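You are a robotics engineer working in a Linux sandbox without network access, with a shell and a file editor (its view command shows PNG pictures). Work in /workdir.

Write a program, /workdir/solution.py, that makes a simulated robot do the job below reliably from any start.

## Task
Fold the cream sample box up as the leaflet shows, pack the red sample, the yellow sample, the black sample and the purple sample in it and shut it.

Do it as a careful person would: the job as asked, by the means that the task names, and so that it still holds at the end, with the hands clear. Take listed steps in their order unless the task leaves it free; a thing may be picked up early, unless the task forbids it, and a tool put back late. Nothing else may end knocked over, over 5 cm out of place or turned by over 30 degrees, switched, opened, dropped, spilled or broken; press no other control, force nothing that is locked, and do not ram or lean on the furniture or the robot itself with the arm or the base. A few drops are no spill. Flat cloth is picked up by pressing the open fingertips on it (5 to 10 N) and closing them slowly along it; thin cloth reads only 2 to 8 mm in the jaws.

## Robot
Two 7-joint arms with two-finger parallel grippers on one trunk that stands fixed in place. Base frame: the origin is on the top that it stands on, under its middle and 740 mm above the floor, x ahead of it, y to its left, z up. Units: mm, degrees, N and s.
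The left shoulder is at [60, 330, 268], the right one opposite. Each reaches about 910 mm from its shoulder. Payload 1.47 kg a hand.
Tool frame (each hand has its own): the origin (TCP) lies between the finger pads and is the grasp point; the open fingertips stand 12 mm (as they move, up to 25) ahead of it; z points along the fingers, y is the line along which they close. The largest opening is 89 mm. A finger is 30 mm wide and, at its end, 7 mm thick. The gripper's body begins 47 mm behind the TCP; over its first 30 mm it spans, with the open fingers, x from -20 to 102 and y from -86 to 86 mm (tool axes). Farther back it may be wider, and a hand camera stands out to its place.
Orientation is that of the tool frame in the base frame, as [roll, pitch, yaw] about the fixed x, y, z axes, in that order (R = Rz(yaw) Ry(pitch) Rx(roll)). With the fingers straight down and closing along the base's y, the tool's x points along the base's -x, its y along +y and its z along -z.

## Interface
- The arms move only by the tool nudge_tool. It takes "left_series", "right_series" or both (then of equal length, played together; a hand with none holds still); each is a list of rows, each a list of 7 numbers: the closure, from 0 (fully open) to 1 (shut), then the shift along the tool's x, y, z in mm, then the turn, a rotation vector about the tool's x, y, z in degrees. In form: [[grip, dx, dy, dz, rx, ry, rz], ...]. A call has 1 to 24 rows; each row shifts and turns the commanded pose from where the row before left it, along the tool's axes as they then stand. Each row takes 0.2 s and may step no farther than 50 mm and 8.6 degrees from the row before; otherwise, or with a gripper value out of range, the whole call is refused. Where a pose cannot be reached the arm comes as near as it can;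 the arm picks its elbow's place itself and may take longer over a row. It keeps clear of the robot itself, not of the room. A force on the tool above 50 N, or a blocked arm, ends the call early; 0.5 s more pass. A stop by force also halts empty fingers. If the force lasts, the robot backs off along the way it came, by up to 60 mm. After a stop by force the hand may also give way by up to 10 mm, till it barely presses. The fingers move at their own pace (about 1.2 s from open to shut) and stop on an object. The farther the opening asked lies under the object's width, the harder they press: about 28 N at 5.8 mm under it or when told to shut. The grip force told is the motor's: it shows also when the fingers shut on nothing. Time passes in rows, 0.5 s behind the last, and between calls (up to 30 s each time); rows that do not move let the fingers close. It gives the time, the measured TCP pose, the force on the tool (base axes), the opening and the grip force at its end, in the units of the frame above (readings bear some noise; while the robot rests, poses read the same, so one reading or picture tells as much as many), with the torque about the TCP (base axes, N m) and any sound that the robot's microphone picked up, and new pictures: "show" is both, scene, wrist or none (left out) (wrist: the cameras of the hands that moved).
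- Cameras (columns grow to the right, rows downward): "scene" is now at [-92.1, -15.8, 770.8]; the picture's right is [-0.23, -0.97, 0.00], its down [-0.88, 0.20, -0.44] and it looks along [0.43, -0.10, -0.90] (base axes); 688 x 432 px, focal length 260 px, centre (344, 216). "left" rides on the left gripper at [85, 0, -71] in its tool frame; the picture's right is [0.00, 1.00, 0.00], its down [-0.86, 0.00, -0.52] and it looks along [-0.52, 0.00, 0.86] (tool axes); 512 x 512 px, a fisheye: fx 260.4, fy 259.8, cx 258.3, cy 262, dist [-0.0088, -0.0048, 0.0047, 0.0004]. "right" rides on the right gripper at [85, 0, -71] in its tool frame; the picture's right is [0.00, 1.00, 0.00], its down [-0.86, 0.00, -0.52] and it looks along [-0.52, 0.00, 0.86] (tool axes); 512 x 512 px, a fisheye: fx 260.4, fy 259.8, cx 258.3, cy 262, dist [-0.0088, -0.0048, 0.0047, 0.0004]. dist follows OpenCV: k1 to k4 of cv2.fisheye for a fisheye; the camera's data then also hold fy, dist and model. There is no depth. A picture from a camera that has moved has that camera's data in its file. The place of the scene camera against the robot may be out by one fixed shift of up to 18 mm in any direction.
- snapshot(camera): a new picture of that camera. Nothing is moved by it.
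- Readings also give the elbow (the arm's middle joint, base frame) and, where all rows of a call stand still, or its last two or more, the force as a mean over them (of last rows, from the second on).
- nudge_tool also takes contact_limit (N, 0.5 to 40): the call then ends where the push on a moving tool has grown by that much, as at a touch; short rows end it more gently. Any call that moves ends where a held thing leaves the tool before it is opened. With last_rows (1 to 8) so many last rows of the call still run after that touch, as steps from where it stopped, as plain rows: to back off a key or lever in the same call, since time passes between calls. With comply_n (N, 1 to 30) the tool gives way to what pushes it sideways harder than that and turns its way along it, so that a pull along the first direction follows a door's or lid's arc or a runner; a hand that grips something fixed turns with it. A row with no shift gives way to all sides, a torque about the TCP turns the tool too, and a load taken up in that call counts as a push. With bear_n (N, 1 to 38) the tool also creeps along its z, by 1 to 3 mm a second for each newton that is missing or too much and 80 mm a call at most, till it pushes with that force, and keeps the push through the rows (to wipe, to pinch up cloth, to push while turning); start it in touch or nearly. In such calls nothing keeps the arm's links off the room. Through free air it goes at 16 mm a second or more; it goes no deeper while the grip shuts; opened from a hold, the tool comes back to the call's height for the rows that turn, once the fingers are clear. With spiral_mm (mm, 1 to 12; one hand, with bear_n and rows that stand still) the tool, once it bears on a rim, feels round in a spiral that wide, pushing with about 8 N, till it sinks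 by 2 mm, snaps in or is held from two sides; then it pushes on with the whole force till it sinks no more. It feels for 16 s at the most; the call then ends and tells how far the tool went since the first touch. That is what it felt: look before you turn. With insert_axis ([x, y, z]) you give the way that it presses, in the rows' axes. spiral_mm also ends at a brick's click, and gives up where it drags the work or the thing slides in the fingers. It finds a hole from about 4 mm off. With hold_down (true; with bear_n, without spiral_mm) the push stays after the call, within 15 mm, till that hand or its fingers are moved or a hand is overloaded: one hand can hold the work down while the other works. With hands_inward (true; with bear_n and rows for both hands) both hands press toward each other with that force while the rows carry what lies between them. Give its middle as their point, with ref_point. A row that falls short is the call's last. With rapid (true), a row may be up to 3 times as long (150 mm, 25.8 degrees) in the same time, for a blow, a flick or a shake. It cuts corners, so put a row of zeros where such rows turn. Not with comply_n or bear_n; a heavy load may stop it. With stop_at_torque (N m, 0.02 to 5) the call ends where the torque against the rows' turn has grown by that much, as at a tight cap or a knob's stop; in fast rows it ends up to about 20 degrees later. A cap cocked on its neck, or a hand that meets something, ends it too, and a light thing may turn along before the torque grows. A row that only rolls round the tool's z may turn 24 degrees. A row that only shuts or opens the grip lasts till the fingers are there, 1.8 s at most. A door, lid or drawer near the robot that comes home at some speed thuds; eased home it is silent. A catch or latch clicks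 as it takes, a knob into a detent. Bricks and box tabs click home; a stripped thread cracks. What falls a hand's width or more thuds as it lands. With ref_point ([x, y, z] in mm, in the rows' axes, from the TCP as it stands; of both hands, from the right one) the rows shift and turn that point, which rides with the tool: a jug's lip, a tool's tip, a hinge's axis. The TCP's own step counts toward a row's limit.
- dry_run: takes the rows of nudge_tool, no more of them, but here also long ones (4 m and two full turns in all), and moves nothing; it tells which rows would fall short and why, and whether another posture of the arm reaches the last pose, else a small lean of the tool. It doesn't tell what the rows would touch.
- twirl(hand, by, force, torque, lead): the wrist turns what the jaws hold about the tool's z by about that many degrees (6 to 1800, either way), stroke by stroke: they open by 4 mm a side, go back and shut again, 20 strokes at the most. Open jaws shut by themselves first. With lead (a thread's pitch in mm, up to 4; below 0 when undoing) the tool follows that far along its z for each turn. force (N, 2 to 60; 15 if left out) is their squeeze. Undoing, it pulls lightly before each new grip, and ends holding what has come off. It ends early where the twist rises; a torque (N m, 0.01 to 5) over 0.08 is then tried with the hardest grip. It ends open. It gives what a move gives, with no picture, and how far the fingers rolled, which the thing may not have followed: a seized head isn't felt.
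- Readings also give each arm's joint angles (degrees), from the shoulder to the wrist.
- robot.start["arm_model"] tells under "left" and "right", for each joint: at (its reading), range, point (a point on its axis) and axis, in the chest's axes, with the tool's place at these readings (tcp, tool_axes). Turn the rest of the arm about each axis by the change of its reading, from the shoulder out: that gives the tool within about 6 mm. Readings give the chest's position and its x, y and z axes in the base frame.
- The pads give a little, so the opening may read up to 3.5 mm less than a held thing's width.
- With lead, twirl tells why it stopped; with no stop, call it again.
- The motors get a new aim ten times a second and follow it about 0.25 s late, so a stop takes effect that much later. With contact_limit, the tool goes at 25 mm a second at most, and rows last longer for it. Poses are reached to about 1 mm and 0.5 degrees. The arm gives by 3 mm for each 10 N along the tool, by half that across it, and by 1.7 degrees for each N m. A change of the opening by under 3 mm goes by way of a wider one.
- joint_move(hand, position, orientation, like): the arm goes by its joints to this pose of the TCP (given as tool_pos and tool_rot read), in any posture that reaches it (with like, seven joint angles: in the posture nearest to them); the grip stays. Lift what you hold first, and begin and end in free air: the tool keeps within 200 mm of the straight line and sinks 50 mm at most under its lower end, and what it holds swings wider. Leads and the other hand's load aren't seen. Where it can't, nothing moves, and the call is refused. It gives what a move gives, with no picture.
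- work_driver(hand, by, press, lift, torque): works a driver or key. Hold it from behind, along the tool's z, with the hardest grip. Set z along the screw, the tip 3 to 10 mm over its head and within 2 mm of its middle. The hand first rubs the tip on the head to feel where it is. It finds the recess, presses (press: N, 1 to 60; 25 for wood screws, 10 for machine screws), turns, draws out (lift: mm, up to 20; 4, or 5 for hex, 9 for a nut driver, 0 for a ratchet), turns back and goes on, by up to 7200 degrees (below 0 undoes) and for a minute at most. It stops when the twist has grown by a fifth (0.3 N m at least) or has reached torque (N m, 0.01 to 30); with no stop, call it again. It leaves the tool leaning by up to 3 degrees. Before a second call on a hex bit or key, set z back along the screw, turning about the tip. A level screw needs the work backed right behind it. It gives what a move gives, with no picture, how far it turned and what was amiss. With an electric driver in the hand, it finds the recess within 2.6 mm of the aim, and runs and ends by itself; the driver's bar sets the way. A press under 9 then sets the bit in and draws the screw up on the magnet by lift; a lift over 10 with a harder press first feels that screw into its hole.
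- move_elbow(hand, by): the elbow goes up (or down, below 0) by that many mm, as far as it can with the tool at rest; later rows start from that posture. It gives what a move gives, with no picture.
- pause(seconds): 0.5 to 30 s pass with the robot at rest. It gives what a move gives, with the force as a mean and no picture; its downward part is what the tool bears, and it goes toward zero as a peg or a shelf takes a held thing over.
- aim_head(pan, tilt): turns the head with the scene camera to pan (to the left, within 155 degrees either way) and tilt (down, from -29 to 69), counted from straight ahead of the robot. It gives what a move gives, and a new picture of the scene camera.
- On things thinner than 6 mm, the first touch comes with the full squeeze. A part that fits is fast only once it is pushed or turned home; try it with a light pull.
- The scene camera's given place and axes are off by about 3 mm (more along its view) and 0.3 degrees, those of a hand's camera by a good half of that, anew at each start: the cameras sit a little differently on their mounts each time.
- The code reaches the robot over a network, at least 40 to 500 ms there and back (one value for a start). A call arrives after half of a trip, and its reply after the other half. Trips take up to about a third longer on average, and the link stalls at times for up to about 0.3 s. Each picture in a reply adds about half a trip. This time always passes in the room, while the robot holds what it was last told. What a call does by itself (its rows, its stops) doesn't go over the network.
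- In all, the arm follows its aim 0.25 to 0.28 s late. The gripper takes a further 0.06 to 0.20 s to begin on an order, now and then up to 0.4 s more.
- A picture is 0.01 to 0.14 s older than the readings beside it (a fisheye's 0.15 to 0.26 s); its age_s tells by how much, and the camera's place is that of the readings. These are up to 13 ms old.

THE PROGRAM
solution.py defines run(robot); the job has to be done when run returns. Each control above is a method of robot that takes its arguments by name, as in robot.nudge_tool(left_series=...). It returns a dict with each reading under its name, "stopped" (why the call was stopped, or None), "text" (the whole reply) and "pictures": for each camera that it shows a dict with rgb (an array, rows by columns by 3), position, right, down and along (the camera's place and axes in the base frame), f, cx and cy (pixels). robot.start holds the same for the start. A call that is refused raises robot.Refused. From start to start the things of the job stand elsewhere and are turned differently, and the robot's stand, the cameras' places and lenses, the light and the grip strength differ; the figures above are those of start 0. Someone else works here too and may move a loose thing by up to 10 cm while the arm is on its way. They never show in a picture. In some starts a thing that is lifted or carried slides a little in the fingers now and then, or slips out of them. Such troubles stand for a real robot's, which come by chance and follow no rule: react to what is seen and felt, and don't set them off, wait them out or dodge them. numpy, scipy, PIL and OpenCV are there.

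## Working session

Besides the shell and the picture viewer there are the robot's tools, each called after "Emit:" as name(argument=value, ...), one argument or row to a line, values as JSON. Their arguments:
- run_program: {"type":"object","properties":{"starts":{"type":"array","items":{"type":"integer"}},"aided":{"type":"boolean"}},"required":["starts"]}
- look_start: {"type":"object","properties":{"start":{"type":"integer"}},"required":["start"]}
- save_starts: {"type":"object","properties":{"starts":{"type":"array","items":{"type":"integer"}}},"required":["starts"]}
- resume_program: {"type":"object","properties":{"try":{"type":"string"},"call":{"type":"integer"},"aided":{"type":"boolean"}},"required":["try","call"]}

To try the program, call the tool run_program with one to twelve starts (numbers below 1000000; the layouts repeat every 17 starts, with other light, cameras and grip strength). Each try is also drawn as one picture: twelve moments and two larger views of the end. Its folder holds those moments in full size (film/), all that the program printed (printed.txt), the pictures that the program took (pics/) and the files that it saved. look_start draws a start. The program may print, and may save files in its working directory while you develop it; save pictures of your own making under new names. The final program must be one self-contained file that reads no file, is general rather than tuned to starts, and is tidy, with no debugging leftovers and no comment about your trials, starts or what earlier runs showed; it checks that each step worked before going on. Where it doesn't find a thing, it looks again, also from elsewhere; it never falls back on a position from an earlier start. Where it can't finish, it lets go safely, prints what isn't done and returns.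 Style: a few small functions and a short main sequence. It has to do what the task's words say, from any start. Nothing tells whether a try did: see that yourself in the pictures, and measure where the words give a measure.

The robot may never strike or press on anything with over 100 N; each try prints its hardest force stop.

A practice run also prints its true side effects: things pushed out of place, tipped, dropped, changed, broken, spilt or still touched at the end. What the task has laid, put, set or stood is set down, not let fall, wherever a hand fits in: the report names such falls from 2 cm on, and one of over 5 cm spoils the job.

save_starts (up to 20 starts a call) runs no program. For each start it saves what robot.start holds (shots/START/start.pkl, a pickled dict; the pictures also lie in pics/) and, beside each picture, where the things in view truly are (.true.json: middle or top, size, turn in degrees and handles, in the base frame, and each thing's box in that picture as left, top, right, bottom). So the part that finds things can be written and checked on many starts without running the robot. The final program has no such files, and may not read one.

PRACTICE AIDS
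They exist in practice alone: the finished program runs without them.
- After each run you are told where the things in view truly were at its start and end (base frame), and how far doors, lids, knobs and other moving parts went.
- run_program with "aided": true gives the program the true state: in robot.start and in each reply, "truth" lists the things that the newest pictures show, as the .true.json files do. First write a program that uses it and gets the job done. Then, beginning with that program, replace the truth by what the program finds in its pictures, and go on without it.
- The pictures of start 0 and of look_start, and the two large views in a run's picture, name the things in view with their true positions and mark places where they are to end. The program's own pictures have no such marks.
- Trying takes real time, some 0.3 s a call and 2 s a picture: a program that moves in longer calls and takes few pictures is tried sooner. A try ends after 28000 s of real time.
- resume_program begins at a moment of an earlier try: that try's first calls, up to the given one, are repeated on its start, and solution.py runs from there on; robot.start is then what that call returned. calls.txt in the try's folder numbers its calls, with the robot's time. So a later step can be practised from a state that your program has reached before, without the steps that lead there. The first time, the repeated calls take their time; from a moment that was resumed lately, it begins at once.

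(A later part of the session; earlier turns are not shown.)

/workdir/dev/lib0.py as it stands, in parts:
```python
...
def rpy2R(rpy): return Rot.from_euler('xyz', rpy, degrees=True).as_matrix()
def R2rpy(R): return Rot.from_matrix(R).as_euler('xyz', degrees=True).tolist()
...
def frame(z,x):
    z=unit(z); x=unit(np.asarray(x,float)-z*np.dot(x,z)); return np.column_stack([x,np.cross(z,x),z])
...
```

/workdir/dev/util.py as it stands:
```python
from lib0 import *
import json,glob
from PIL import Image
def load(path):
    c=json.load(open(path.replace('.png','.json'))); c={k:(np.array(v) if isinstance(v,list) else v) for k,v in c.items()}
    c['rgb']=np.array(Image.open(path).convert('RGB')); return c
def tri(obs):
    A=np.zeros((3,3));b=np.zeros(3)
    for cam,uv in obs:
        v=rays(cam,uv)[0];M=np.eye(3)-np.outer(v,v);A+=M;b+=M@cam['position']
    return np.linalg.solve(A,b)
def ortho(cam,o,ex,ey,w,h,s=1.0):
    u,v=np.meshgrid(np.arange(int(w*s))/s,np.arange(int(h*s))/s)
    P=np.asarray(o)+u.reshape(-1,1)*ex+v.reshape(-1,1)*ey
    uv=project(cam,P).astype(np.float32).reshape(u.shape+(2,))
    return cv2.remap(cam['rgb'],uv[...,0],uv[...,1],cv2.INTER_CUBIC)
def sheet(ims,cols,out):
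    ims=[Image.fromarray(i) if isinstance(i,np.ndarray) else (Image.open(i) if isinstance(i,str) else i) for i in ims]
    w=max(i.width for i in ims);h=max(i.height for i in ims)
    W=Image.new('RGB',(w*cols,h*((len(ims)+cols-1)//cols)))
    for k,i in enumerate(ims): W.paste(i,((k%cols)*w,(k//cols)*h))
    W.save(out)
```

View /tmp/a.png

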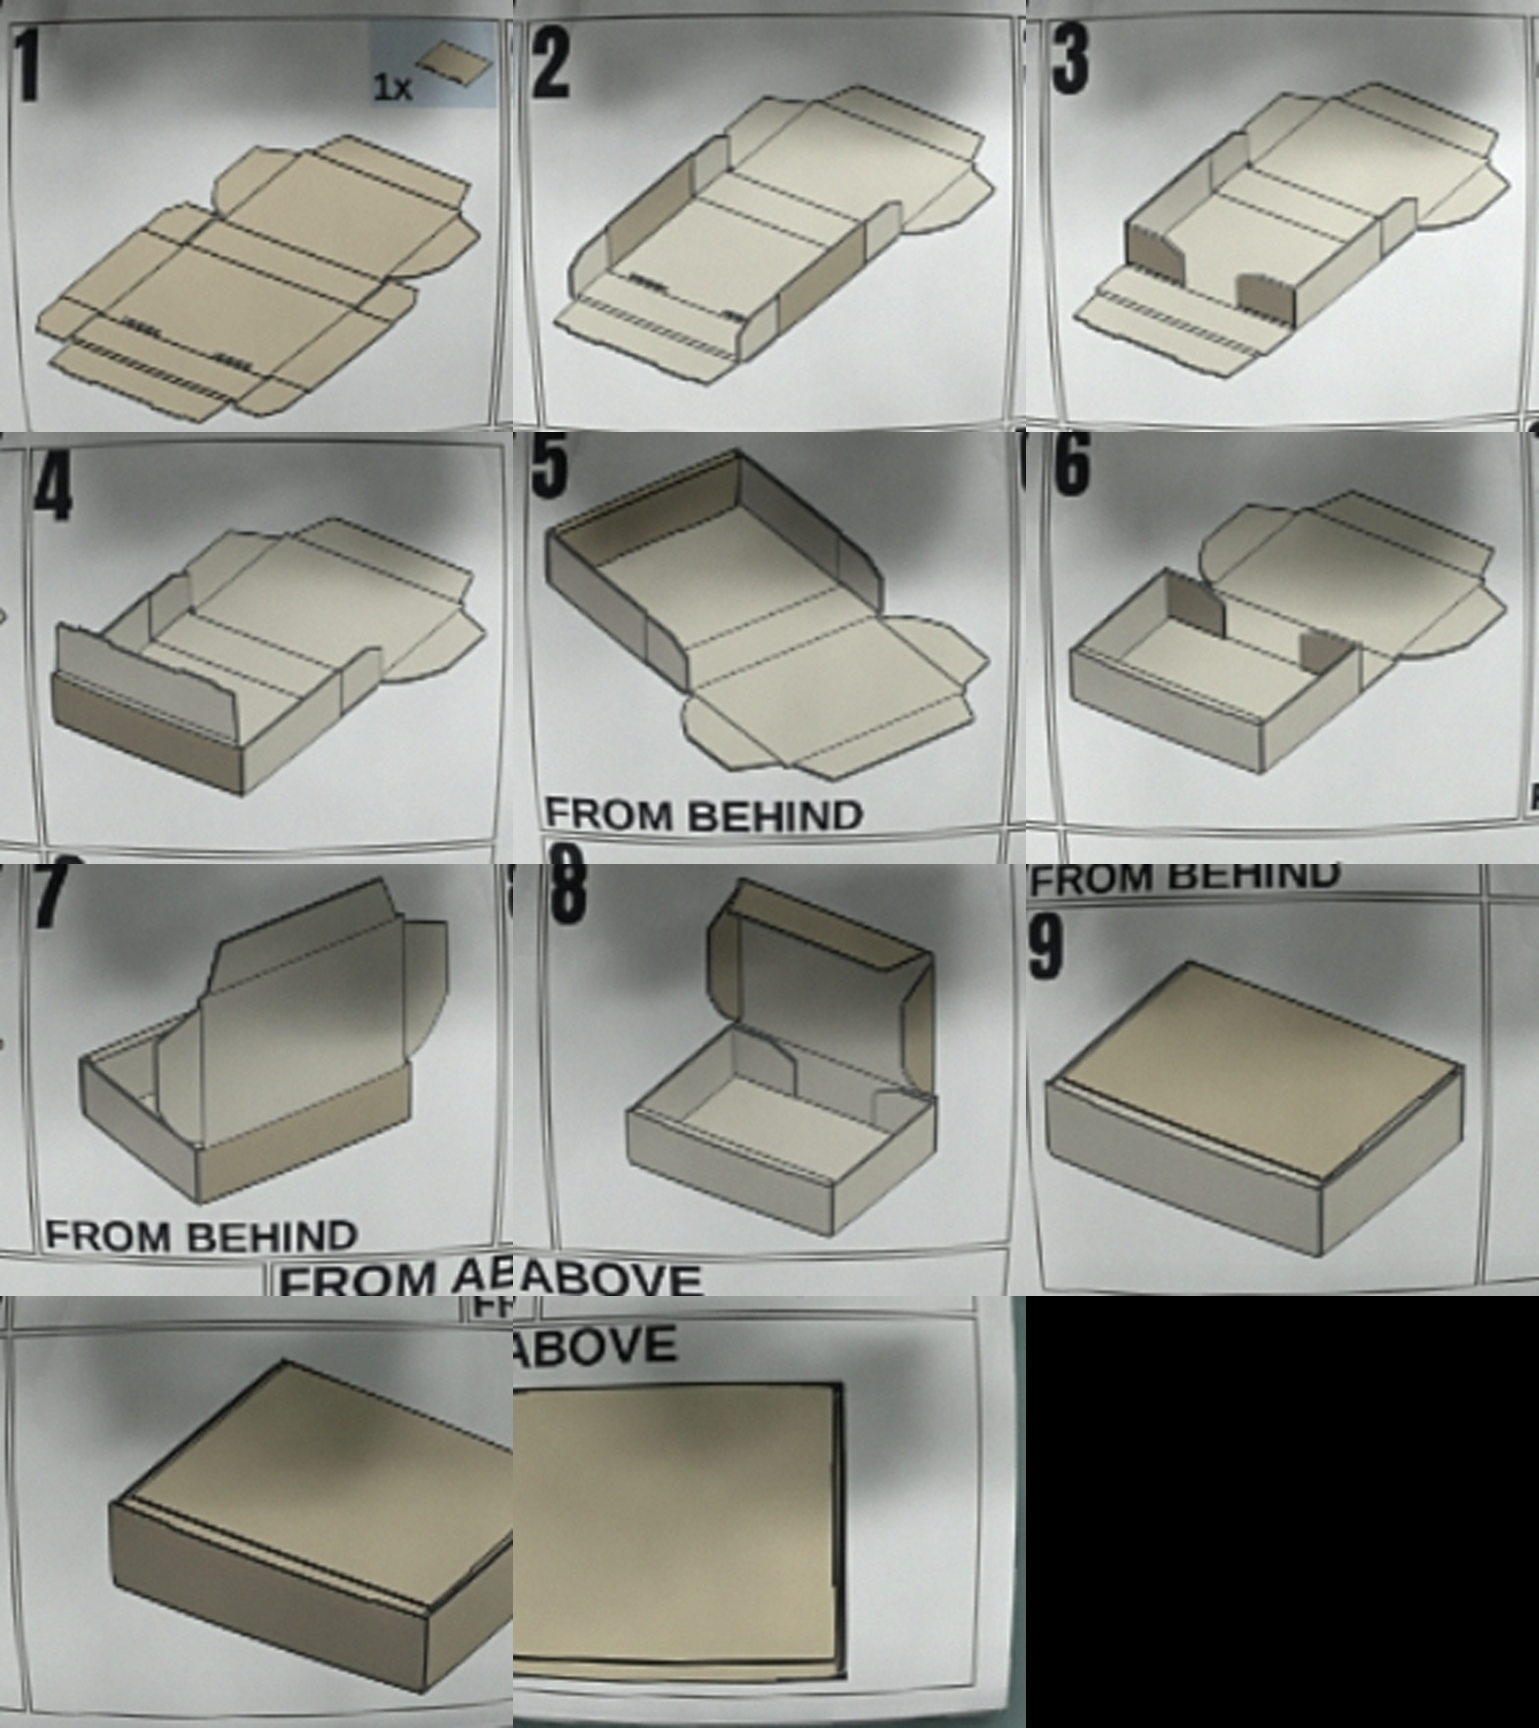

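```bash
cd /workdir/dev && cat > t1.py <<'EOF'
import json
def run(robot):
    Rc=np.array([[0,1,0],[-0.856,0,-0.517],[-0.517,0,0.856]]).T
    print(json.dumps(robot.start['truth']))
    B=Rot.from_euler('z',95,degrees=True).as_matrix(); o=np.array([273,-157,0.])
    robot.joint_move(hand='left',position=[300,400,300],orientation=[180,0,180])
    for c in [(0,-100,170),(0,0,170),(0,100,170),(0,190,170),(0,50,330),(-100,0,150),(100,0,150),(90,150,150)]:
        c=o+B@np.array(c)
        n=np.array([0,0,-1.]);ex=np.array([1,0,0.])
        W=np.column_stack([ex,np.cross(n,ex),n])
        R=W@np.linalg.inv(Rc); R=frame(R[:,2],R[:,0])
        p=c-R@np.array([85,0,-71])
        try:
            r=robot.joint_move(hand='right',position=p.tolist(),orientation=R2rpy(R))
            print(r['right_joint angles'])
            r=robot.snapshot(camera='right')
        except robot.Refused as e: print('refused',e)
    print(json.dumps(r['truth']))
EOF
cat lib0.py t1.py > ../solution.py
```

```text
(no output)
```

Emit:
run_program(
  starts=[10],
  aided=true,
)

```text
start 10: the program ran to its end; ended at 17 s after 15 calls; force stops 0; side effects: none; picture: runs/004_start10/film.png
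truly, at the start (base frame, mm): cream sample box middle [273.0, -157.0, 2.0], turned 95.0 degrees; red sample middle [185.0, 116.0, 18.0], turned -53.0 degrees; cream sample box inside top [271.0, -158.0, 3.0], turned 95.0 degrees; yellow sample middle [231.0, 55.0, 18.0], turned -53.0 degrees; black sample middle [245.0, 162.0, 18.0], turned -53.0 degrees; purple sample middle [291.0, 101.0, 18.0], turned -53.0 degrees; sample board middle [238.0, 109.0, 4.0], turned -53.0 degrees; cream sample box front wall middle [362.0, -150.0, 2.0], turned to -0.0 degrees (shut 90.0, open 0.0); cream sample box wall top middle [387.0, -148.0, 2.0], turned to -0.0 degrees (shut 90.0, open 0.0); cream sample box inner wall middle [413.0, -145.0, 2.0], turned to 0.0 degrees (shut 90.0, open 0.0); cream sample box right front ear middle [355.0, -41.0, 2.0], turned to -0.0 degrees (shut 90.0, open 0.0); cream sample box left front ear middle [374.0, -258.0, 2.0], turned to -0.0 degrees (shut 90.0, open 0.0); cream sample box right side middle [263.0, -49.0, 2.0], turned to 0.0 degrees (shut 90.0, open 0.0); cream sample box left side middle [282.0, -266.0, 2.0], turned to 0.0 degrees (shut 90.0, open 0.0); cream sample box back wall middle [184.0, -165.0, 2.0], turned to -0.0 degrees (shut 90.0, open 0.0); cream sample box right back ear middle [175.0, -56.0, 2.0], turned to 0.0 degrees (shut 90.0, open 0.0)
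truly, at the end (base frame, mm): cream sample box middle [273.0, -157.0, 2.0], turned 95.0 degrees; red sample middle [185.0, 116.0, 18.0], turned -53.0 degrees; cream sample box inside top [271.0, -158.0, 3.0], turned 95.0 degrees; yellow sample middle [231.0, 55.0, 18.0], turned -53.0 degrees; black sample middle [245.0, 162.0, 18.0], turned -53.0 degrees; purple sample middle [291.0, 101.0, 18.0], turned -53.0 degrees; cream sample box right side middle [263.0, -49.0, 2.0], turned to 0.0 degrees (shut 90.0, open 0.0); cream sample box right back ear middle [175.0, -56.0, 2.0], turned to 0.0 degrees (shut 90.0, open 0.0); cream sample box right front ear middle [355.0, -41.0, 2.0], turned to -0.0 degrees (shut 90.0, open 0.0); cream sample box back wall middle [184.0, -165.0, 2.0], turned to -0.0 degrees (shut 90.0, open 0.0); cream sample box front wall middle [362.0, -150.0, 2.0], turned to -0.0 degrees (shut 90.0, open 0.0); cream sample box wall top middle [387.0, -148.0, 2.0], turned to -0.0 degrees (shut 90.0, open 0.0); cream sample box inner wall middle [413.0, -145.0, 2.0], turned to 0.0 degrees (shut 90.0, open 0.0); cream sample box left side middle [282.0, -266.0, 2.0], turned to 0.0 degrees (shut 90.0, open 0.0); cream sample box right lid wing middle [89.0, -74.0, 2.0], turned to 0.0 degrees (shut 90.0, open 0.0); cream sample box lid middle [100.0, -172.0, 2.0], turned to -0.0 degrees (shut 90.0, open 0.0)
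truly, parts that move: cream sample box front wall turns from 90 (shut) to 0 (open) degrees: -0 at the start, -0 to -0 on the way, -0 at the end; cream sample box wall top turns from 90 (shut) to 0 (open) degrees: -0 at the start, -0 to -0 on the way, -0 at the end; cream sample box inner wall turns from 90 (shut) to 0 (open) degrees: 0 at the start, 0 to 0 on the way, 0 at the end; cream sample box right front ear turns from 90 (shut) to 0 (open) degrees: -0 at the start, -0 to -0 on the way, -0 at the end; cream sample box left front ear turns from 90 (shut) to 0 (open) degrees: -0 at the start, -0 to -0 on the way, -0 at the end; cream sample box right side turns from 90 (shut) to 0 (open) degrees: 0 at the start, 0 to 0 on the way, 0 at the end; cream sample box left side turns from 90 (shut) to 0 (open) degrees: 0 at the start, 0 to 0 on the way, 0 at the end; cream sample box back wall turns from 90 (shut) to 0 (open) degrees: -0 at the start, -0 to -0 on the way, -0 at the end
ple box inside", "top": [271.0, -158.0, 3.0], "size": [146.0, 96.0], "yaw": 95.0}, {"name": "yellow sample", "centre": [231.0, 55.0, 18.0], "size": [42.0, 42.0, 20.0], "yaw": -53.0, "tilt": 0, "foot_top_z": [8.0, 28.0]}, {"name": "black sample", "centre": [245.0, 162.0, 18.0], "size": [42.0, 42.0, 20.0], "yaw": -53.0, "tilt": 0, "foot_top_z": [8.0, 28.0]}, {"name": "purple sample", "centre": [291.0, 101.0, 18.0], "size": [42.0, 42.0, 20.0], "yaw": -53.0, "tilt": 0, "foot_top_z": [8.0, 28.0]}, {"name": "cream sample box right side", "centre": [263.0, -49.0, 2.0], "moves": "turns", "axis": [1.0, 0.09, 0.0], "pivot": [265.0, -71.0, 2.0], "now": 0.0, "shut_open": [90.0, 0.0]}, {"name": "cream sample box right back ear", "centre": [175.0, -56.0, 2.0], "handles": [[156.0, -62.0, 2.0]], "moves": "turns",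 "axis": [-0.09, 1.0, 0.0], "pivot": [200.0, -53.0, 2.0], "now": 0.0, "shut_open": [90.0, 0.0]}, {"name": "cream sample box right front ear", "centre": [355.0, -41.0, 2.0], "handles": [[377.0, -43.0, 2.0]], "moves": "turns", "axis": [0.09, -1.0, 0.0], "pivot": [326.0, -43.0, 2.0], "now": -0.0, "shut_open": [90.0, 0.0]}, {"name": "cream sample box back wall", "centre": [184.0, -165.0, 2.0], "moves": "turns", "axis": [-0.09, 1.0, 0.0], "pivot": [206.0, -163.0, 2.0], "now": -0.0, "shut_open": [90.0, 0.0]}, {"name": "cream sample box front wall", "centre": [362.0, -150.0, 2.0], "moves": "turns", "axis": [0.09, -1.0, 0.0], "pivot": [339.0, -152.0, 2.0], "now": -0.0, "shut_open": [90.0, 0.0]}, {"name": "cream sample box wall top", "centre": [387.0, -148.0, 2.0], "moves": "turns", "axis": [0.09, -1.0, 0.0], "pivot": [384.0, -148.0, 2.0], "now": -0.0, "shut_open": [90.0, 0.0]}, {"name": "cream sample box inner wall", "centre": [413.0, -145.0, 2.0], "handles": [[427.0, -144.0, 2.0]], "moves": "turns", "axis": [0.09, -1.0, 0.0], "pivot": [391.0, -147.0, 2.0], "now": 0.0, "shut_open": [90.0, 0.0]}, {"name": "cream sample box left side", "centre": [282.0, -266.0, 2.0], "moves": "turns", "axis": [-1.0, -0.09, 0.0], "pivot": [280.0, -244.0, 2.0], "now": 0.0, "shut_open": [90.0, 0.0]}, {"name": "cream sample box right lid wing", "centre": [89.0, -74.0, 2.0], "handles": [[78.0, -63.0, 2.0]], "moves": "turns", "axis": [1.0, 0.09, 0.0], "pivot": [93.0, -90.0, 2.0], "now": 0.0, "shut_open": [90.0, 0.0]}, {"name": "cream sample box lid", "centre": [100.0, -172.0, 2.0], "moves": "turns", "axis": [-0.09, 1.0, 0.0], "pivot": [162.0, -167.0, 2.0], "now": -0.0, "shut_open": [90.0, 0.0]}]
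```

```bash
cd /workdir/dev; grep -v '^\[{' ../runs/004_start10/printed.txt | cut -c1-250; python3 -c "
from util import *
fs=sorted(glob.glob('../runs/004_start10/pics/0*_right.png'))[1:]
sheet(fs,4,'/tmp/a.png')
B=Rot.from_euler('z',95,degrees=True).as_matrix(); o=np.array([273,-157.3,3.])
ims=[ortho(load(f),o+B@np.array([-150,290,0]),B[:,0],-B[:,1],300,470,2.0) for f in fs]
print(len(ims))
for i,m in enumerate(ims): Image.fromarray(m).save(f'/tmp/o{i}.png')
"

```

```text
[30.8, -5.3, -17.9, 156.7, 57.7, 34.8, -127.4]
[9.0, -27.1, 8.4, 175.8, 61.6, 38.8, -125.2]
[-6.6, -7.3, -18.4, 177.8, -128.9, -33.9, 16.4]
refused it found no way there; nothing moved
[-12.7, -28.5, 5.6, 153.1, -142.8, -65.5, 63.1]
[-35.5, 16.7, 3.9, 149.7, -137.9, -39.2, 19.5]
[-6.8, 10.8, 18.2, 161.7, -92.7, -27.0, 15.6]
refused it found no way there; nothing moved
6
```

View /tmp/a.png

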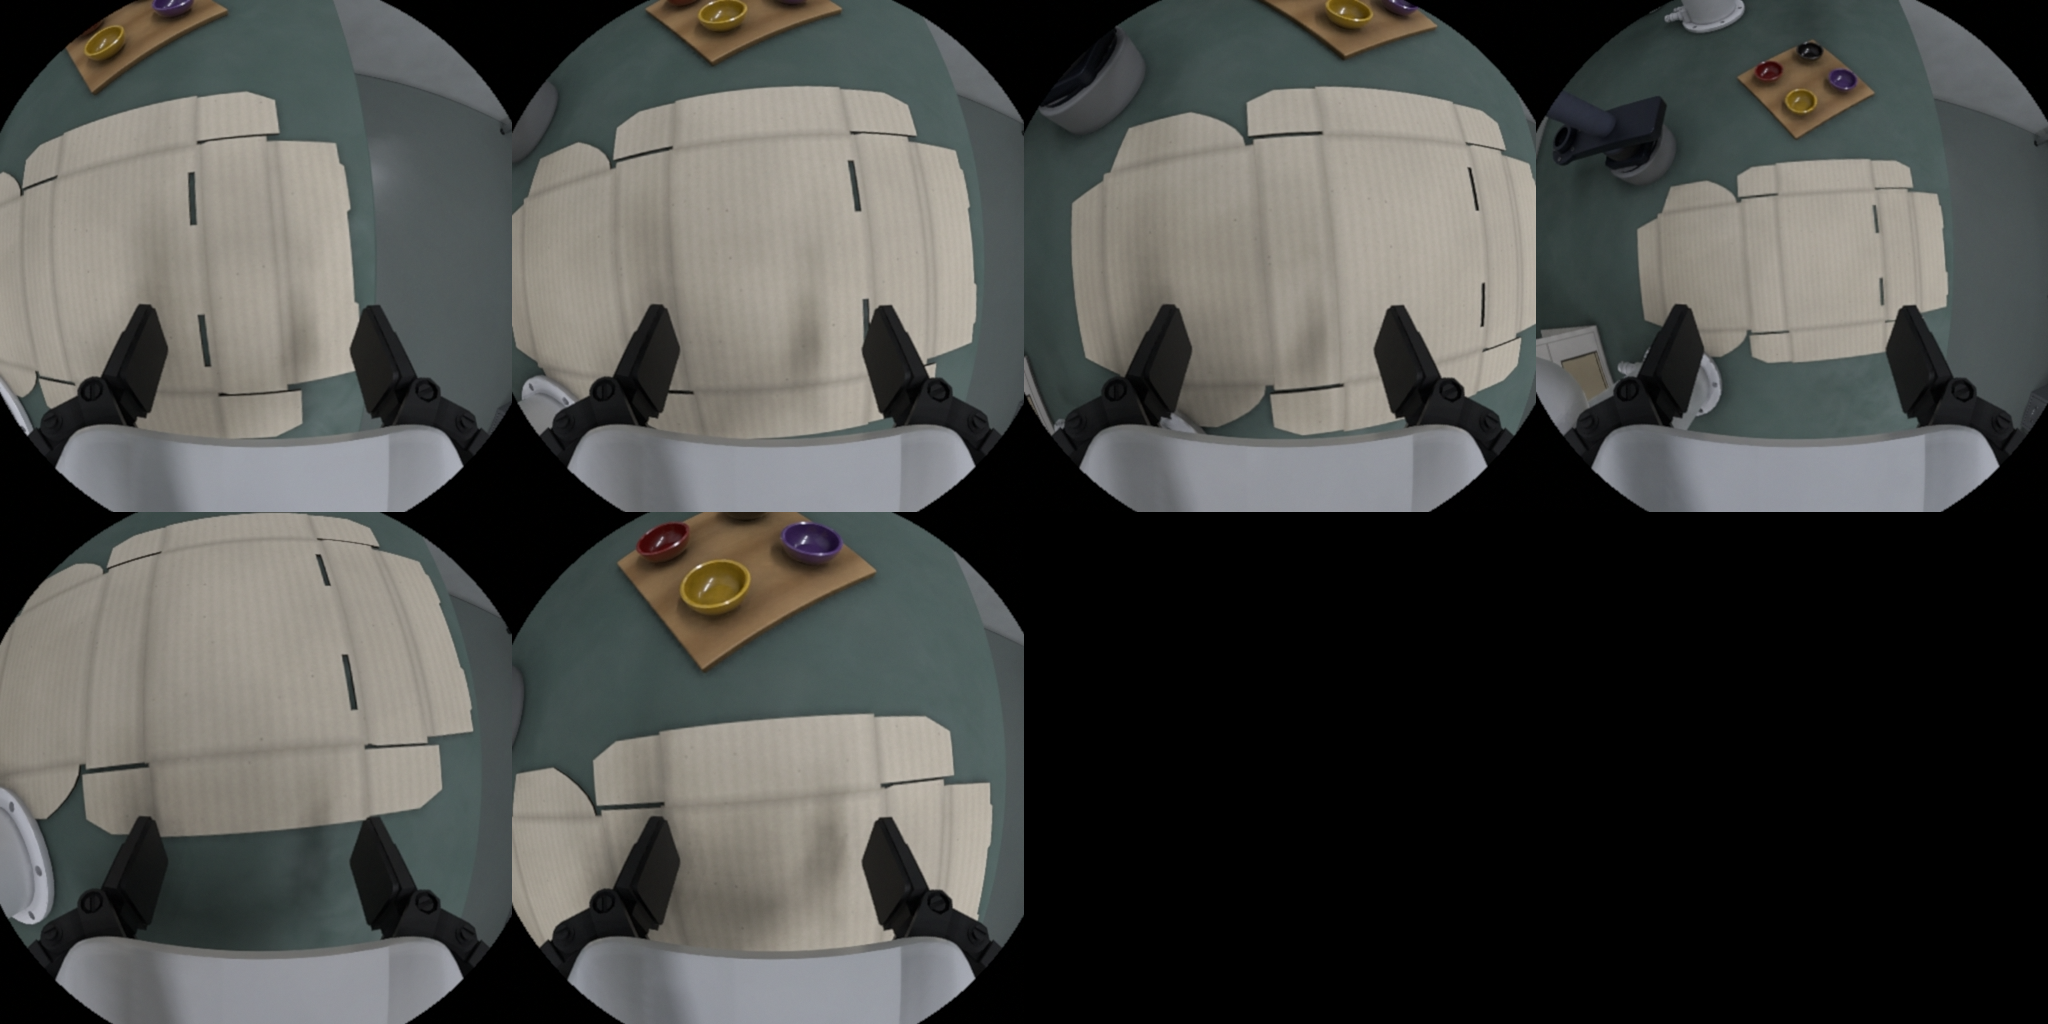

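```bash
cd /workdir/dev; python3 -c "
from util import *
from PIL import ImageDraw
fs=sorted(glob.glob('../runs/004_start10/pics/0*_right.png'))[1:]
B=Rot.from_euler('z',95,degrees=True).as_matrix(); o=np.array([272.7,-157.4,3.])
s=3
ims=[ortho(load(f),o+B@np.array([-20,290,0]),B[:,0],-B[:,1],170,470,s) for f in fs]
out=[]
for k in (0,2,5):
    im=Image.fromarray(ims[k]);d=ImageDraw.Draw(im)
    for x in range(-20,150,10):
        for y in range(-180,291,10):
            X,Y=(x+20)*s,(290-y)*s
            d.point((X,Y),fill=(255,0,0));d.point((X+1,Y),fill=(255,0,0))
        if x%20==0:d.text(((x+20)*s,0),str(x),fill=(255,255,0))
    for y in range(-180,291,20): d.text((0,(290-y)*s-5),str(y),fill=(0,0,255))
    out.append(im)
sheet(out,3,'/tmp/a.png')
"

```

```text
(no output)
```

View /tmp/a.png

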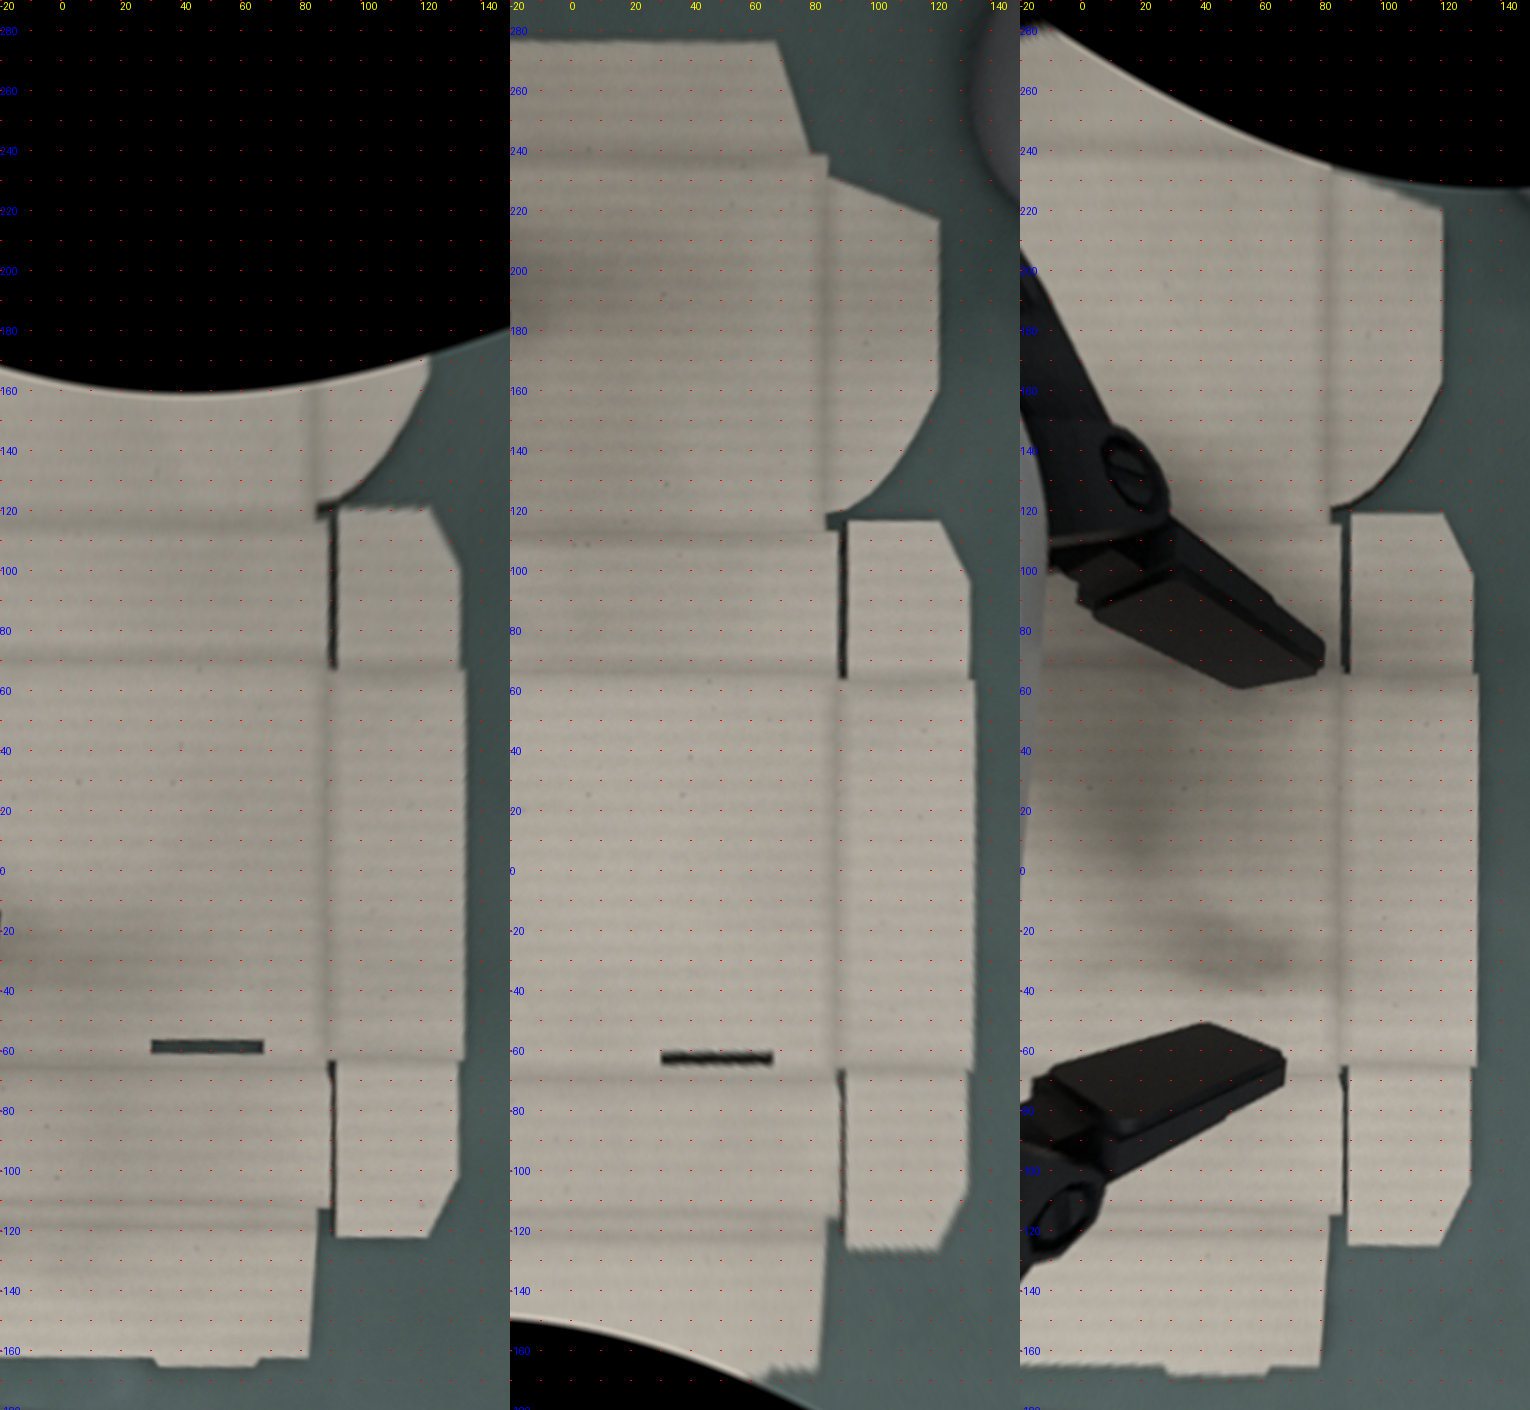

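```bash
cd /workdir/dev && cat > lib1.py <<'EOF'

def T(R,p):
    M=np.eye(4);M[:3,:3]=R;M[:3,3]=p;return M
def RZ(a): return Rot.from_euler('z',a,degrees=True).as_matrix()
def RX(a): return Rot.from_euler('x',a,degrees=True).as_matrix()
def RY(a): return Rot.from_euler('y',a,degrees=True).as_matrix()
def tipz(g):
    a=np.radians(40.15-48.7*g); return 12+55*np.cos(a)-42.04
def gap_of(g):
    return 2*(9+55*np.sin(np.radians(40.15-48.7*g)))
class Rig:
    def __init__(s,robot):
        s.robot=robot;s.r=robot.start
        s.grip={h:float(np.clip(1-s.r[h+'_finger_gap']/89,0,1)) for h in('left','right')}
        for h in s.grip:
            if s.grip[h]>0.97:s.grip[h]=1.0
            if s.grip[h]<0.03:s.grip[h]=0.0
        s.cmd={h:s.pose(h) for h in('left','right')}
    def pose(s,h): return T(rpy2R(s.r[h+'_tool_rot']),s.r[h+'_tool_pos'])
    def force(s,h): return np.array(s.r[h+'_force'])
    def rows(s,h,path,step,turn):
        cur=s.cmd[h];out=[];g=s.grip[h]
        for item in path:
            M,g1=(item if isinstance(item,tuple) else (item,g))
            if M is None:M=cur
            rv=Rot.from_matrix(cur[:3,:3].T@M[:3,:3]).as_rotvec();d=M[:3,3]-cur[:3,3]
            n=max(1,int(np.ceil(max(np.linalg.norm(d)/step,np.degrees(np.linalg.norm(rv))/turn)-1e-6)))
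            for k in range(n):
                out.append([float(g+(g1-g)*(k+1)/n)]+(cur[:3,:3].T@d/n).tolist()+np.degrees(rv/n).tolist())
                cur=T(cur[:3,:3]@Rot.from_rotvec(rv/n).as_matrix(),cur[:3,3]+d/n)
            g=g1
        return out,cur,g
    def go(s,left=None,right=None,step=40,turn=8,**kw):
        rows={};end={}
        for h,p in(('left',left),('right',right)):
            if p is not None:
                rows[h],end[h],s.grip[h]=s.rows(h,p if isinstance(p,list) else [p],step,turn)
        n=max(len(v) for v in rows.values())
        for h,v in rows.items(): v+= [[v[-1][0]]+[0]*6]*(n-len(v))
        for i in range(0,n,24):
            s.r=s.robot.nudge_tool(**{h+'_series':v[i:i+24] for h,v in rows.items()},**kw)
            if s.r['stopped']:break
        for h in rows: s.cmd[h]=s.pose(h) if (s.r['stopped'] or 'bear_n' in kw) else end[h]
        return s.r['stopped']
    def jump(s,h,M,like=None):
        kw={} if like is None else {'like':list(like)}
        s.r=s.robot.joint_move(hand=h,position=M[:3,3].tolist(),orientation=R2rpy(M[:3,:3]),**kw);s.cmd[h]=M.copy()
    def snap(s,c):
        r=s.robot.snapshot(camera=c);s.truth=r.get('truth');return r['pictures'][c]
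    def angles(s,tr=None):
        tr=tr or s.truth
        return {t['name'][17:] or 'box':(t['now'] if 'now' in t else (t['centre'],t['yaw'],t['tilt'])) for t in tr if t['name'].startswith('cream') and 'centre' in t}
    def say(s,h,B=np.eye(4),tag=''):
        M=np.linalg.inv(B)@s.pose(h);C=np.linalg.inv(B)@s.cmd[h]
        print(tag,h[0],'t',s.r['time'],'p',M[:3,3].round(1),'err',(M-C)[:3,3].round(1),'F',(B[:3,:3].T@s.force(h)).round(1),'gap',s.r[h+'_finger_gap'],s.r['stopped'] or '')
def box_truth(tr):
    t={x['name']:x for x in tr}['cream sample box'];return T(RZ(t['yaw']),t['centre'][:2]+[0])
EOF
cat > t1.py <<'EOF'
def run(robot):
    g=Rig(robot);B=box_truth(robot.start['truth'])
    def P(p,z=(0,0,-1),x=(0,1,0),tip=24.4):
        R=frame(z,x);return B@T(R,np.array(p)-R[:,2]*tip)
    g.go(right=[(P((-30,0,60),x=(-1,0,0)),1)],left=[(P((200,-50,200),x=(1,0,0)),1)])
    g.say('right',B);g.say('left',B)
    g.go(right=P((-30,0,12),x=(-1,0,0)))
    g.go(right=P((-30,0,-5),x=(-1,0,0)),step=2,contact_limit=3);g.say('right',B,'touch');print(g.r['text'][:600])
    g.go(right=g.cmd['right']);g.say('right',B,'zero')
    M=g.cmd['right'].copy();M[2,3]-=2
    g.go(right=M);g.say('right',B,'2mm')
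    g.go(right=M);g.say('right',B,'zero')
    g.go(right=M);g.say('right',B,'zero')
    g.go(left=P((150,-20,60),x=(1,0,0)));g.say('right',B,'other');g.say('left',B)
    g.go(left=P((150,-20,10),x=(1,0,0)))
    g.go(left=P((150,-20,-5),x=(1,0,0)),step=2,contact_limit=3);g.say('left',B,'touch');g.say('right',B,'other')
    g.snap('scene');print(g.angles());g.snap('left');g.snap('right')
    print(g.r['left_joint angles'],g.r['right_joint angles'])
EOF
cat lib0.py lib1.py t1.py > ../solution.py
```

```text
(no output)
```

Emit:
run_program(
  starts=[10],
  aided=true,
)

```text
start 10: the program ran to its end; ended at 16 s after 13 calls; force stops 0; side effects: none; picture: runs/005_start10/film.png
truly, at the start (base frame, mm): cream sample box middle [273.0, -157.0, 2.0], turned 95.0 degrees; red sample middle [185.0, 116.0, 18.0], turned -53.0 degrees; cream sample box inside top [271.0, -158.0, 3.0], turned 95.0 degrees; yellow sample middle [231.0, 55.0, 18.0], turned -53.0 degrees; black sample middle [245.0, 162.0, 18.0], turned -53.0 degrees; purple sample middle [291.0, 101.0, 18.0], turned -53.0 degrees; sample board middle [238.0, 109.0, 4.0], turned -53.0 degrees; cream sample box front wall middle [362.0, -150.0, 2.0], turned to -0.0 degrees (shut 90.0, open 0.0); cream sample box wall top middle [387.0, -148.0, 2.0], turned to -0.0 degrees (shut 90.0, open 0.0); cream sample box inner wall middle [413.0, -145.0, 2.0], turned to 0.0 degrees (shut 90.0, open 0.0); cream sample box right front ear middle [355.0, -41.0, 2.0], turned to -0.0 degrees (shut 90.0, open 0.0); cream sample box left front ear middle [374.0, -258.0, 2.0], turned to -0.0 degrees (shut 90.0, open 0.0); cream sample box right side middle [263.0, -49.0, 2.0], turned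 to 0.0 degrees (shut 90.0, open 0.0); cream sample box left side middle [282.0, -266.0, 2.0], turned to 0.0 degrees (shut 90.0, open 0.0); cream sample box back wall middle [184.0, -165.0, 2.0], turned to -0.0 degrees (shut 90.0, open 0.0); cream sample box right back ear middle [175.0, -56.0, 2.0], turned to 0.0 degrees (shut 90.0, open 0.0)
truly, at the end (base frame, mm): cream sample box middle [273.0, -157.0, 2.0], turned 95.0 degrees; red sample middle [185.0, 116.0, 18.0], turned -53.0 degrees; cream sample box inside top [271.0, -158.0, 3.0], turned 95.0 degrees; yellow sample middle [231.0, 55.0, 18.0], turned -53.0 degrees; black sample middle [245.0, 162.0, 18.0], turned -53.0 degrees; purple sample middle [291.0, 101.0, 18.0], turned -53.0 degrees; cream sample box front wall middle [362.0, -150.0, 2.0], turned to -0.0 degrees (shut 90.0, open 0.0); cream sample box left side middle [282.0, -266.0, 2.0], turned to 0.0 degrees (shut 90.0, open 0.0); cream sample box back wall middle [184.0, -165.0, 2.0], turned to -0.0 degrees (shut 90.0, open 0.0); cream sample box wall top middle [387.0, -148.0, 2.0], turned to -0.0 degrees (shut 90.0, open 0.0); cream sample box left front ear middle [374.0, -258.0, 2.0], turned to -0.0 degrees (shut 90.0, open 0.0); cream sample box left back ear middle [194.0, -273.0, 2.0], turned to 0.0 degrees (shut 90.0, open 0.0); cream sample box right side middle [263.0, -49.0, 2.0], turned to 0.0 degrees (shut 90.0, open 0.0); cream sample box inner wall middle [413.0, -145.0, 2.0], turned to 0.0 degrees (shut 90.0, open 0.0); cream sample box right front ear middle [355.0, -41.0, 2.0], turned to -0.0 degrees (shut 90.0, open 0.0); cream sample box right back ear middle [175.0, -56.0, 2.0], turned to 0.0 degrees (shut 90.0, open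 0.0)
truly, parts that move: cream sample box front wall turns from 90 (shut) to 0 (open) degrees: -0 at the start, -0 to -0 on the way, -0 at the end; cream sample box wall top turns from 90 (shut) to 0 (open) degrees: -0 at the start, -0 to -0 on the way, -0 at the end; cream sample box inner wall turns from 90 (shut) to 0 (open) degrees: 0 at the start, 0 to 0 on the way, 0 at the end; cream sample box right front ear turns from 90 (shut) to 0 (open) degrees: -0 at the start, -0 to -0 on the way, -0 at the end; cream sample box left front ear turns from 90 (shut) to 0 (open) degrees: -0 at the start, -0 to -0 on the way, -0 at the end; cream sample box right side turns from 90 (shut) to 0 (open) degrees: 0 at the start, 0 to 0 on the way, 0 at the end; cream sample box left side turns from 90 (shut) to 0 (open) degrees: 0 at the start, 0 to 0 on the way, 0 at the end; cream sample box back wall turns from 90 (shut) to 0 (open) degrees: -0 at the start, -0 to -0 on the way, -0 at the end
 r t 1.9 p [ -9.9 -55.7 224.6] err [0. 0. 0.] F [-0.  -0.1  1.1] gap 37.2 stopped in row 7 (left hand): the arm was blocked; the commanded pose is now the measured one
 l t 1.9 p [ 274.7 -123.5  238.9] err [0. 0. 0.] F [ 0.   0.2 -0.2] gap 31.9 stopped in row 7 (left hand): the arm was blocked; the commanded pose is now the measured one
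touch r t 7.7 p [-25.  -8.  56.] err [ 5.  -8.  36.6] F [ 0.9  0.  -0.8] gap 0.0 
time: 7.7
left_tool_pos: [372.2, 127.2, 239.1]
left_tool_rot: [179.4, -0.1, 143.0]
left_force: [-0.7, -0.3, 0.8]
left_moment: [0.02, 0.02, 0.03]
left_finger_gap: 31.9
left_finger_force: 0.0
left_joint angles: [60.5, -21.1, -24.4, 134.2, -10.0, 65.6, -175.2]
left_elbow: [48.7, 394.5, 560.3]
right_tool_pos: [283.1, -181.2, 56.0]
right_tool_rot: [179.9, -0.6, -94.8]
right_force: [-0.1, 0.9, -0.8]
right_moment: [0.0, -0.02, 0.01]
right_finger_gap: 0.0
right_finger_force: 20.2
right_joint angles: [111.4, -115.3, -81.1, 160.7, -90.4, 117.2, -175.2]
right_elbow: [204.7, -561.3, 149.2]
right hand out 
zero r t 8.6 p [-25.   -7.9  55.9] err [ 5.  -7.9 36.5] F [-0.1  0.3  0.6] gap 0.0 
2mm r t 9.5 p [-24.8  -7.8  53.2] err [ 5.2 -7.8 35.8] F [-0.4  0.   0.2] gap 0.0 
zero r t 10.3 p [-24.7  -7.7  53.1] err [ 5.3 -7.7 35.7] F [0.5 0.7 0. ] gap 0.0 
zero r t 11.2 p [-24.7  -7.7  53.1] err [ 5.3 -7.7 35.7] F [ 0.1 -0.  -0.7] gap 0.0 
other r t 12.2 p [-24.7  -7.7  53.1] err [ 5.3 -7.7 35.7] F [ 0.2 -1.1  0.5] gap 0.0 stopped in row 2 (left hand): the arm was blocked (forearm on something outside); the commanded pose is now the measured one
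 l t 12.2 p [ 267.6 -118.2  230.4] err [0. 0. 0.] F [-0.4 -1.1 -0.1] gap 0.0 stopped in row 2 (left hand): the arm was blocked (forearm on something outside); the commanded pose is now the measured one
touch l t 15.3 p [ 261.7 -112.6  217. ] err [0. 0. 0.] F [ 0.3 -0.5 -0.6] gap 0.0 stopped in row 8 (left hand): the arm was blocked; the commanded pose is now the measured one
other r t 15.3 p [-24.7  -7.7  53.1] err [ 5.3 -7.7 35.7] F [0.2 0.1 0.1] gap 0.0 stopped in row 8 (left hand): the arm was blocked; the commanded pose is now the measured one
{'box': ([273.0, -157.0, 2.0], 95.0, 0), 'front wall': -0.0, 'left side': 0.0, 'back wall': -0.0, 'wall top': -0.0, 'left front ear': -0.0, 'left back ear': 0.0, 'right side': 0.0, 'inner wall': 0.0, 'right front ear': -0.0, 'right back ear': 0.0}
[69.0, -20.7, -30.0, 136.6, -12.7, 62.5, -175.5] [110.8, -113.8, -82.0, 160.9, -90.5, 115.6, -175.4]
```

View /workdir/runs/005_start10/film.png

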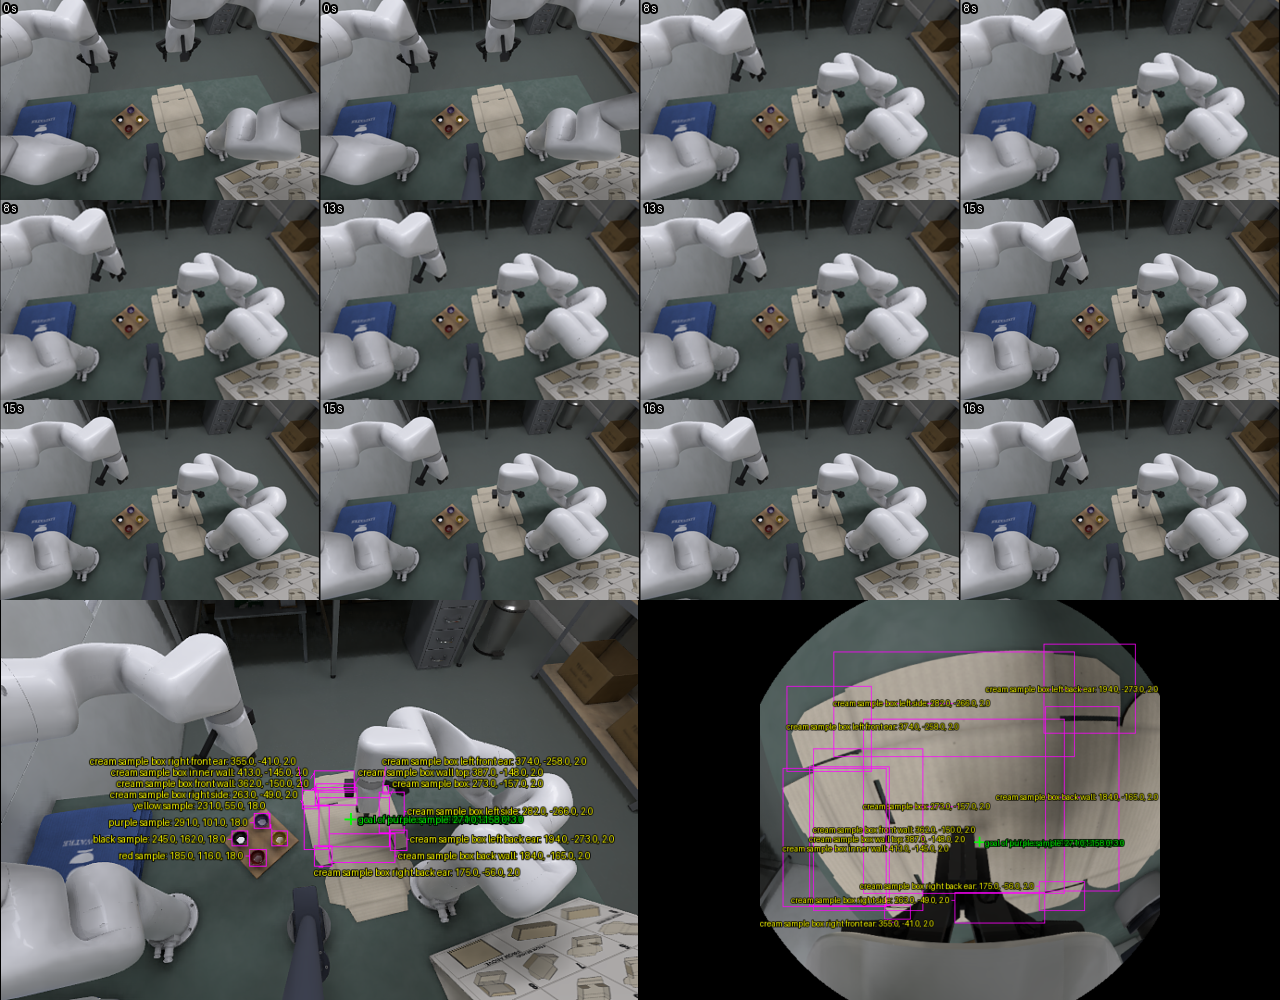

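```bash
cd /workdir/dev && cat > t1.py <<'EOF'
def run(robot):
    for pan,tilt in [(0,0),(60,5),(120,10),(-60,5),(-120,10),(30,-25)]:
        r=robot.aim_head(pan=pan,tilt=tilt)
    print([(t['name'],t.get('centre'),t.get('size')) for t in r['truth']])
EOF
cat lib0.py lib1.py t1.py > ../solution.py; python3 -c "
import pickle
for s in range(17):
    d=pickle.load(open(f'../shots/{s}/start.pkl','rb'));print(s,d['left_joint angles'],d['right_joint angles'])
"
```

```text
0 [-42.5, -11.0, 35.8, 116.2, 6.7, 73.0, 170.8] [24.8, 5.7, 13.4, 92.4, -1.3, 82.1, -141.6]
1 [35.9, -27.0, -16.6, 127.5, -7.6, 78.6, -157.5] [83.5, -17.7, -51.9, 122.4, -14.8, 69.3, -141.8]
2 [-73.8, -23.5, 44.0, 123.0, 16.7, 75.0, 143.3] [39.6, 15.2, 4.4, 95.6, -1.2, 69.2, -135.7]
3 [38.5, -25.2, -6.2, 124.5, -2.7, 80.6, -146.7] [76.5, -31.8, -45.2, 123.9, -22.3, 80.4, -140.2]
4 [70.4, -54.0, -46.5, 121.3, -36.6, 99.8, -148.6] [29.5, 9.6, 11.8, 92.2, -2.0, 78.4, -138.5]
5 [21.0, 18.9, 20.4, 85.6, -6.6, 76.7, -138.0] [-110.5, -44.3, 37.0, 149.3, 26.5, 70.7, 88.6]
6 [-18.4, -2.9, 4.6, 119.3, 0.3, 63.6, 166.1] [13.3, 22.9, 26.1, 86.9, -10.3, 72.6, -139.3]
7 [23.0, 5.8, 15.2, 102.2, -1.6, 72.3, -141.4] [-68.4, -21.2, 51.2, 122.9, 17.3, 71.5, 155.1]
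8 [62.5, -31.8, -56.2, 126.4, -27.0, 74.4, -161.5] [35.8, -10.0, 3.9, 111.8, 0.7, 78.2, -140.5]
9 [26.5, 1.4, 7.8, 110.0, -0.2, 68.6, -145.6] [62.1, -41.3, -35.3, 127.0, -22.4, 88.8, -145.5]
10 [24.7, -16.2, -3.0, 130.1, -0.9, 66.1, -157.9] [62.5, -26.9, -24.5, 124.1, -11.0, 80.8, -137.9]
11 [-69.7, -23.5, 37.3, 120.8, 14.3, 78.7, 142.4] [46.3, 6.5, 4.4, 97.8, -0.5, 75.7, -129.2]
12 [-45.7, -21.0, 16.6, 119.8, 6.0, 80.5, 148.8] [29.6, 9.2, 10.5, 102.3, -1.8, 68.7, -139.3]
13 [-32.6, -20.1, 3.8, 124.4, 1.4, 75.6, 150.6] [33.2, 11.4, 9.3, 90.6, -1.9, 78.1, -137.4]
14 [-36.1, -15.6, 24.3, 130.3, 7.1, 64.2, 164.3] [35.1, 13.3, 7.9, 98.0, -1.9, 68.9, -136.6]
15 [-61.9, -22.1, 30.5, 124.1, 11.3, 75.5, 143.8] [24.2, 4.4, 13.0, 92.9, -1.0, 82.8, -142.7]
16 [-51.5, -15.4, 27.8, 112.7, 7.2, 81.0, 154.4] [12.4, 13.5, 25.3, 86.6, -5.8, 81.2, -142.1]
```

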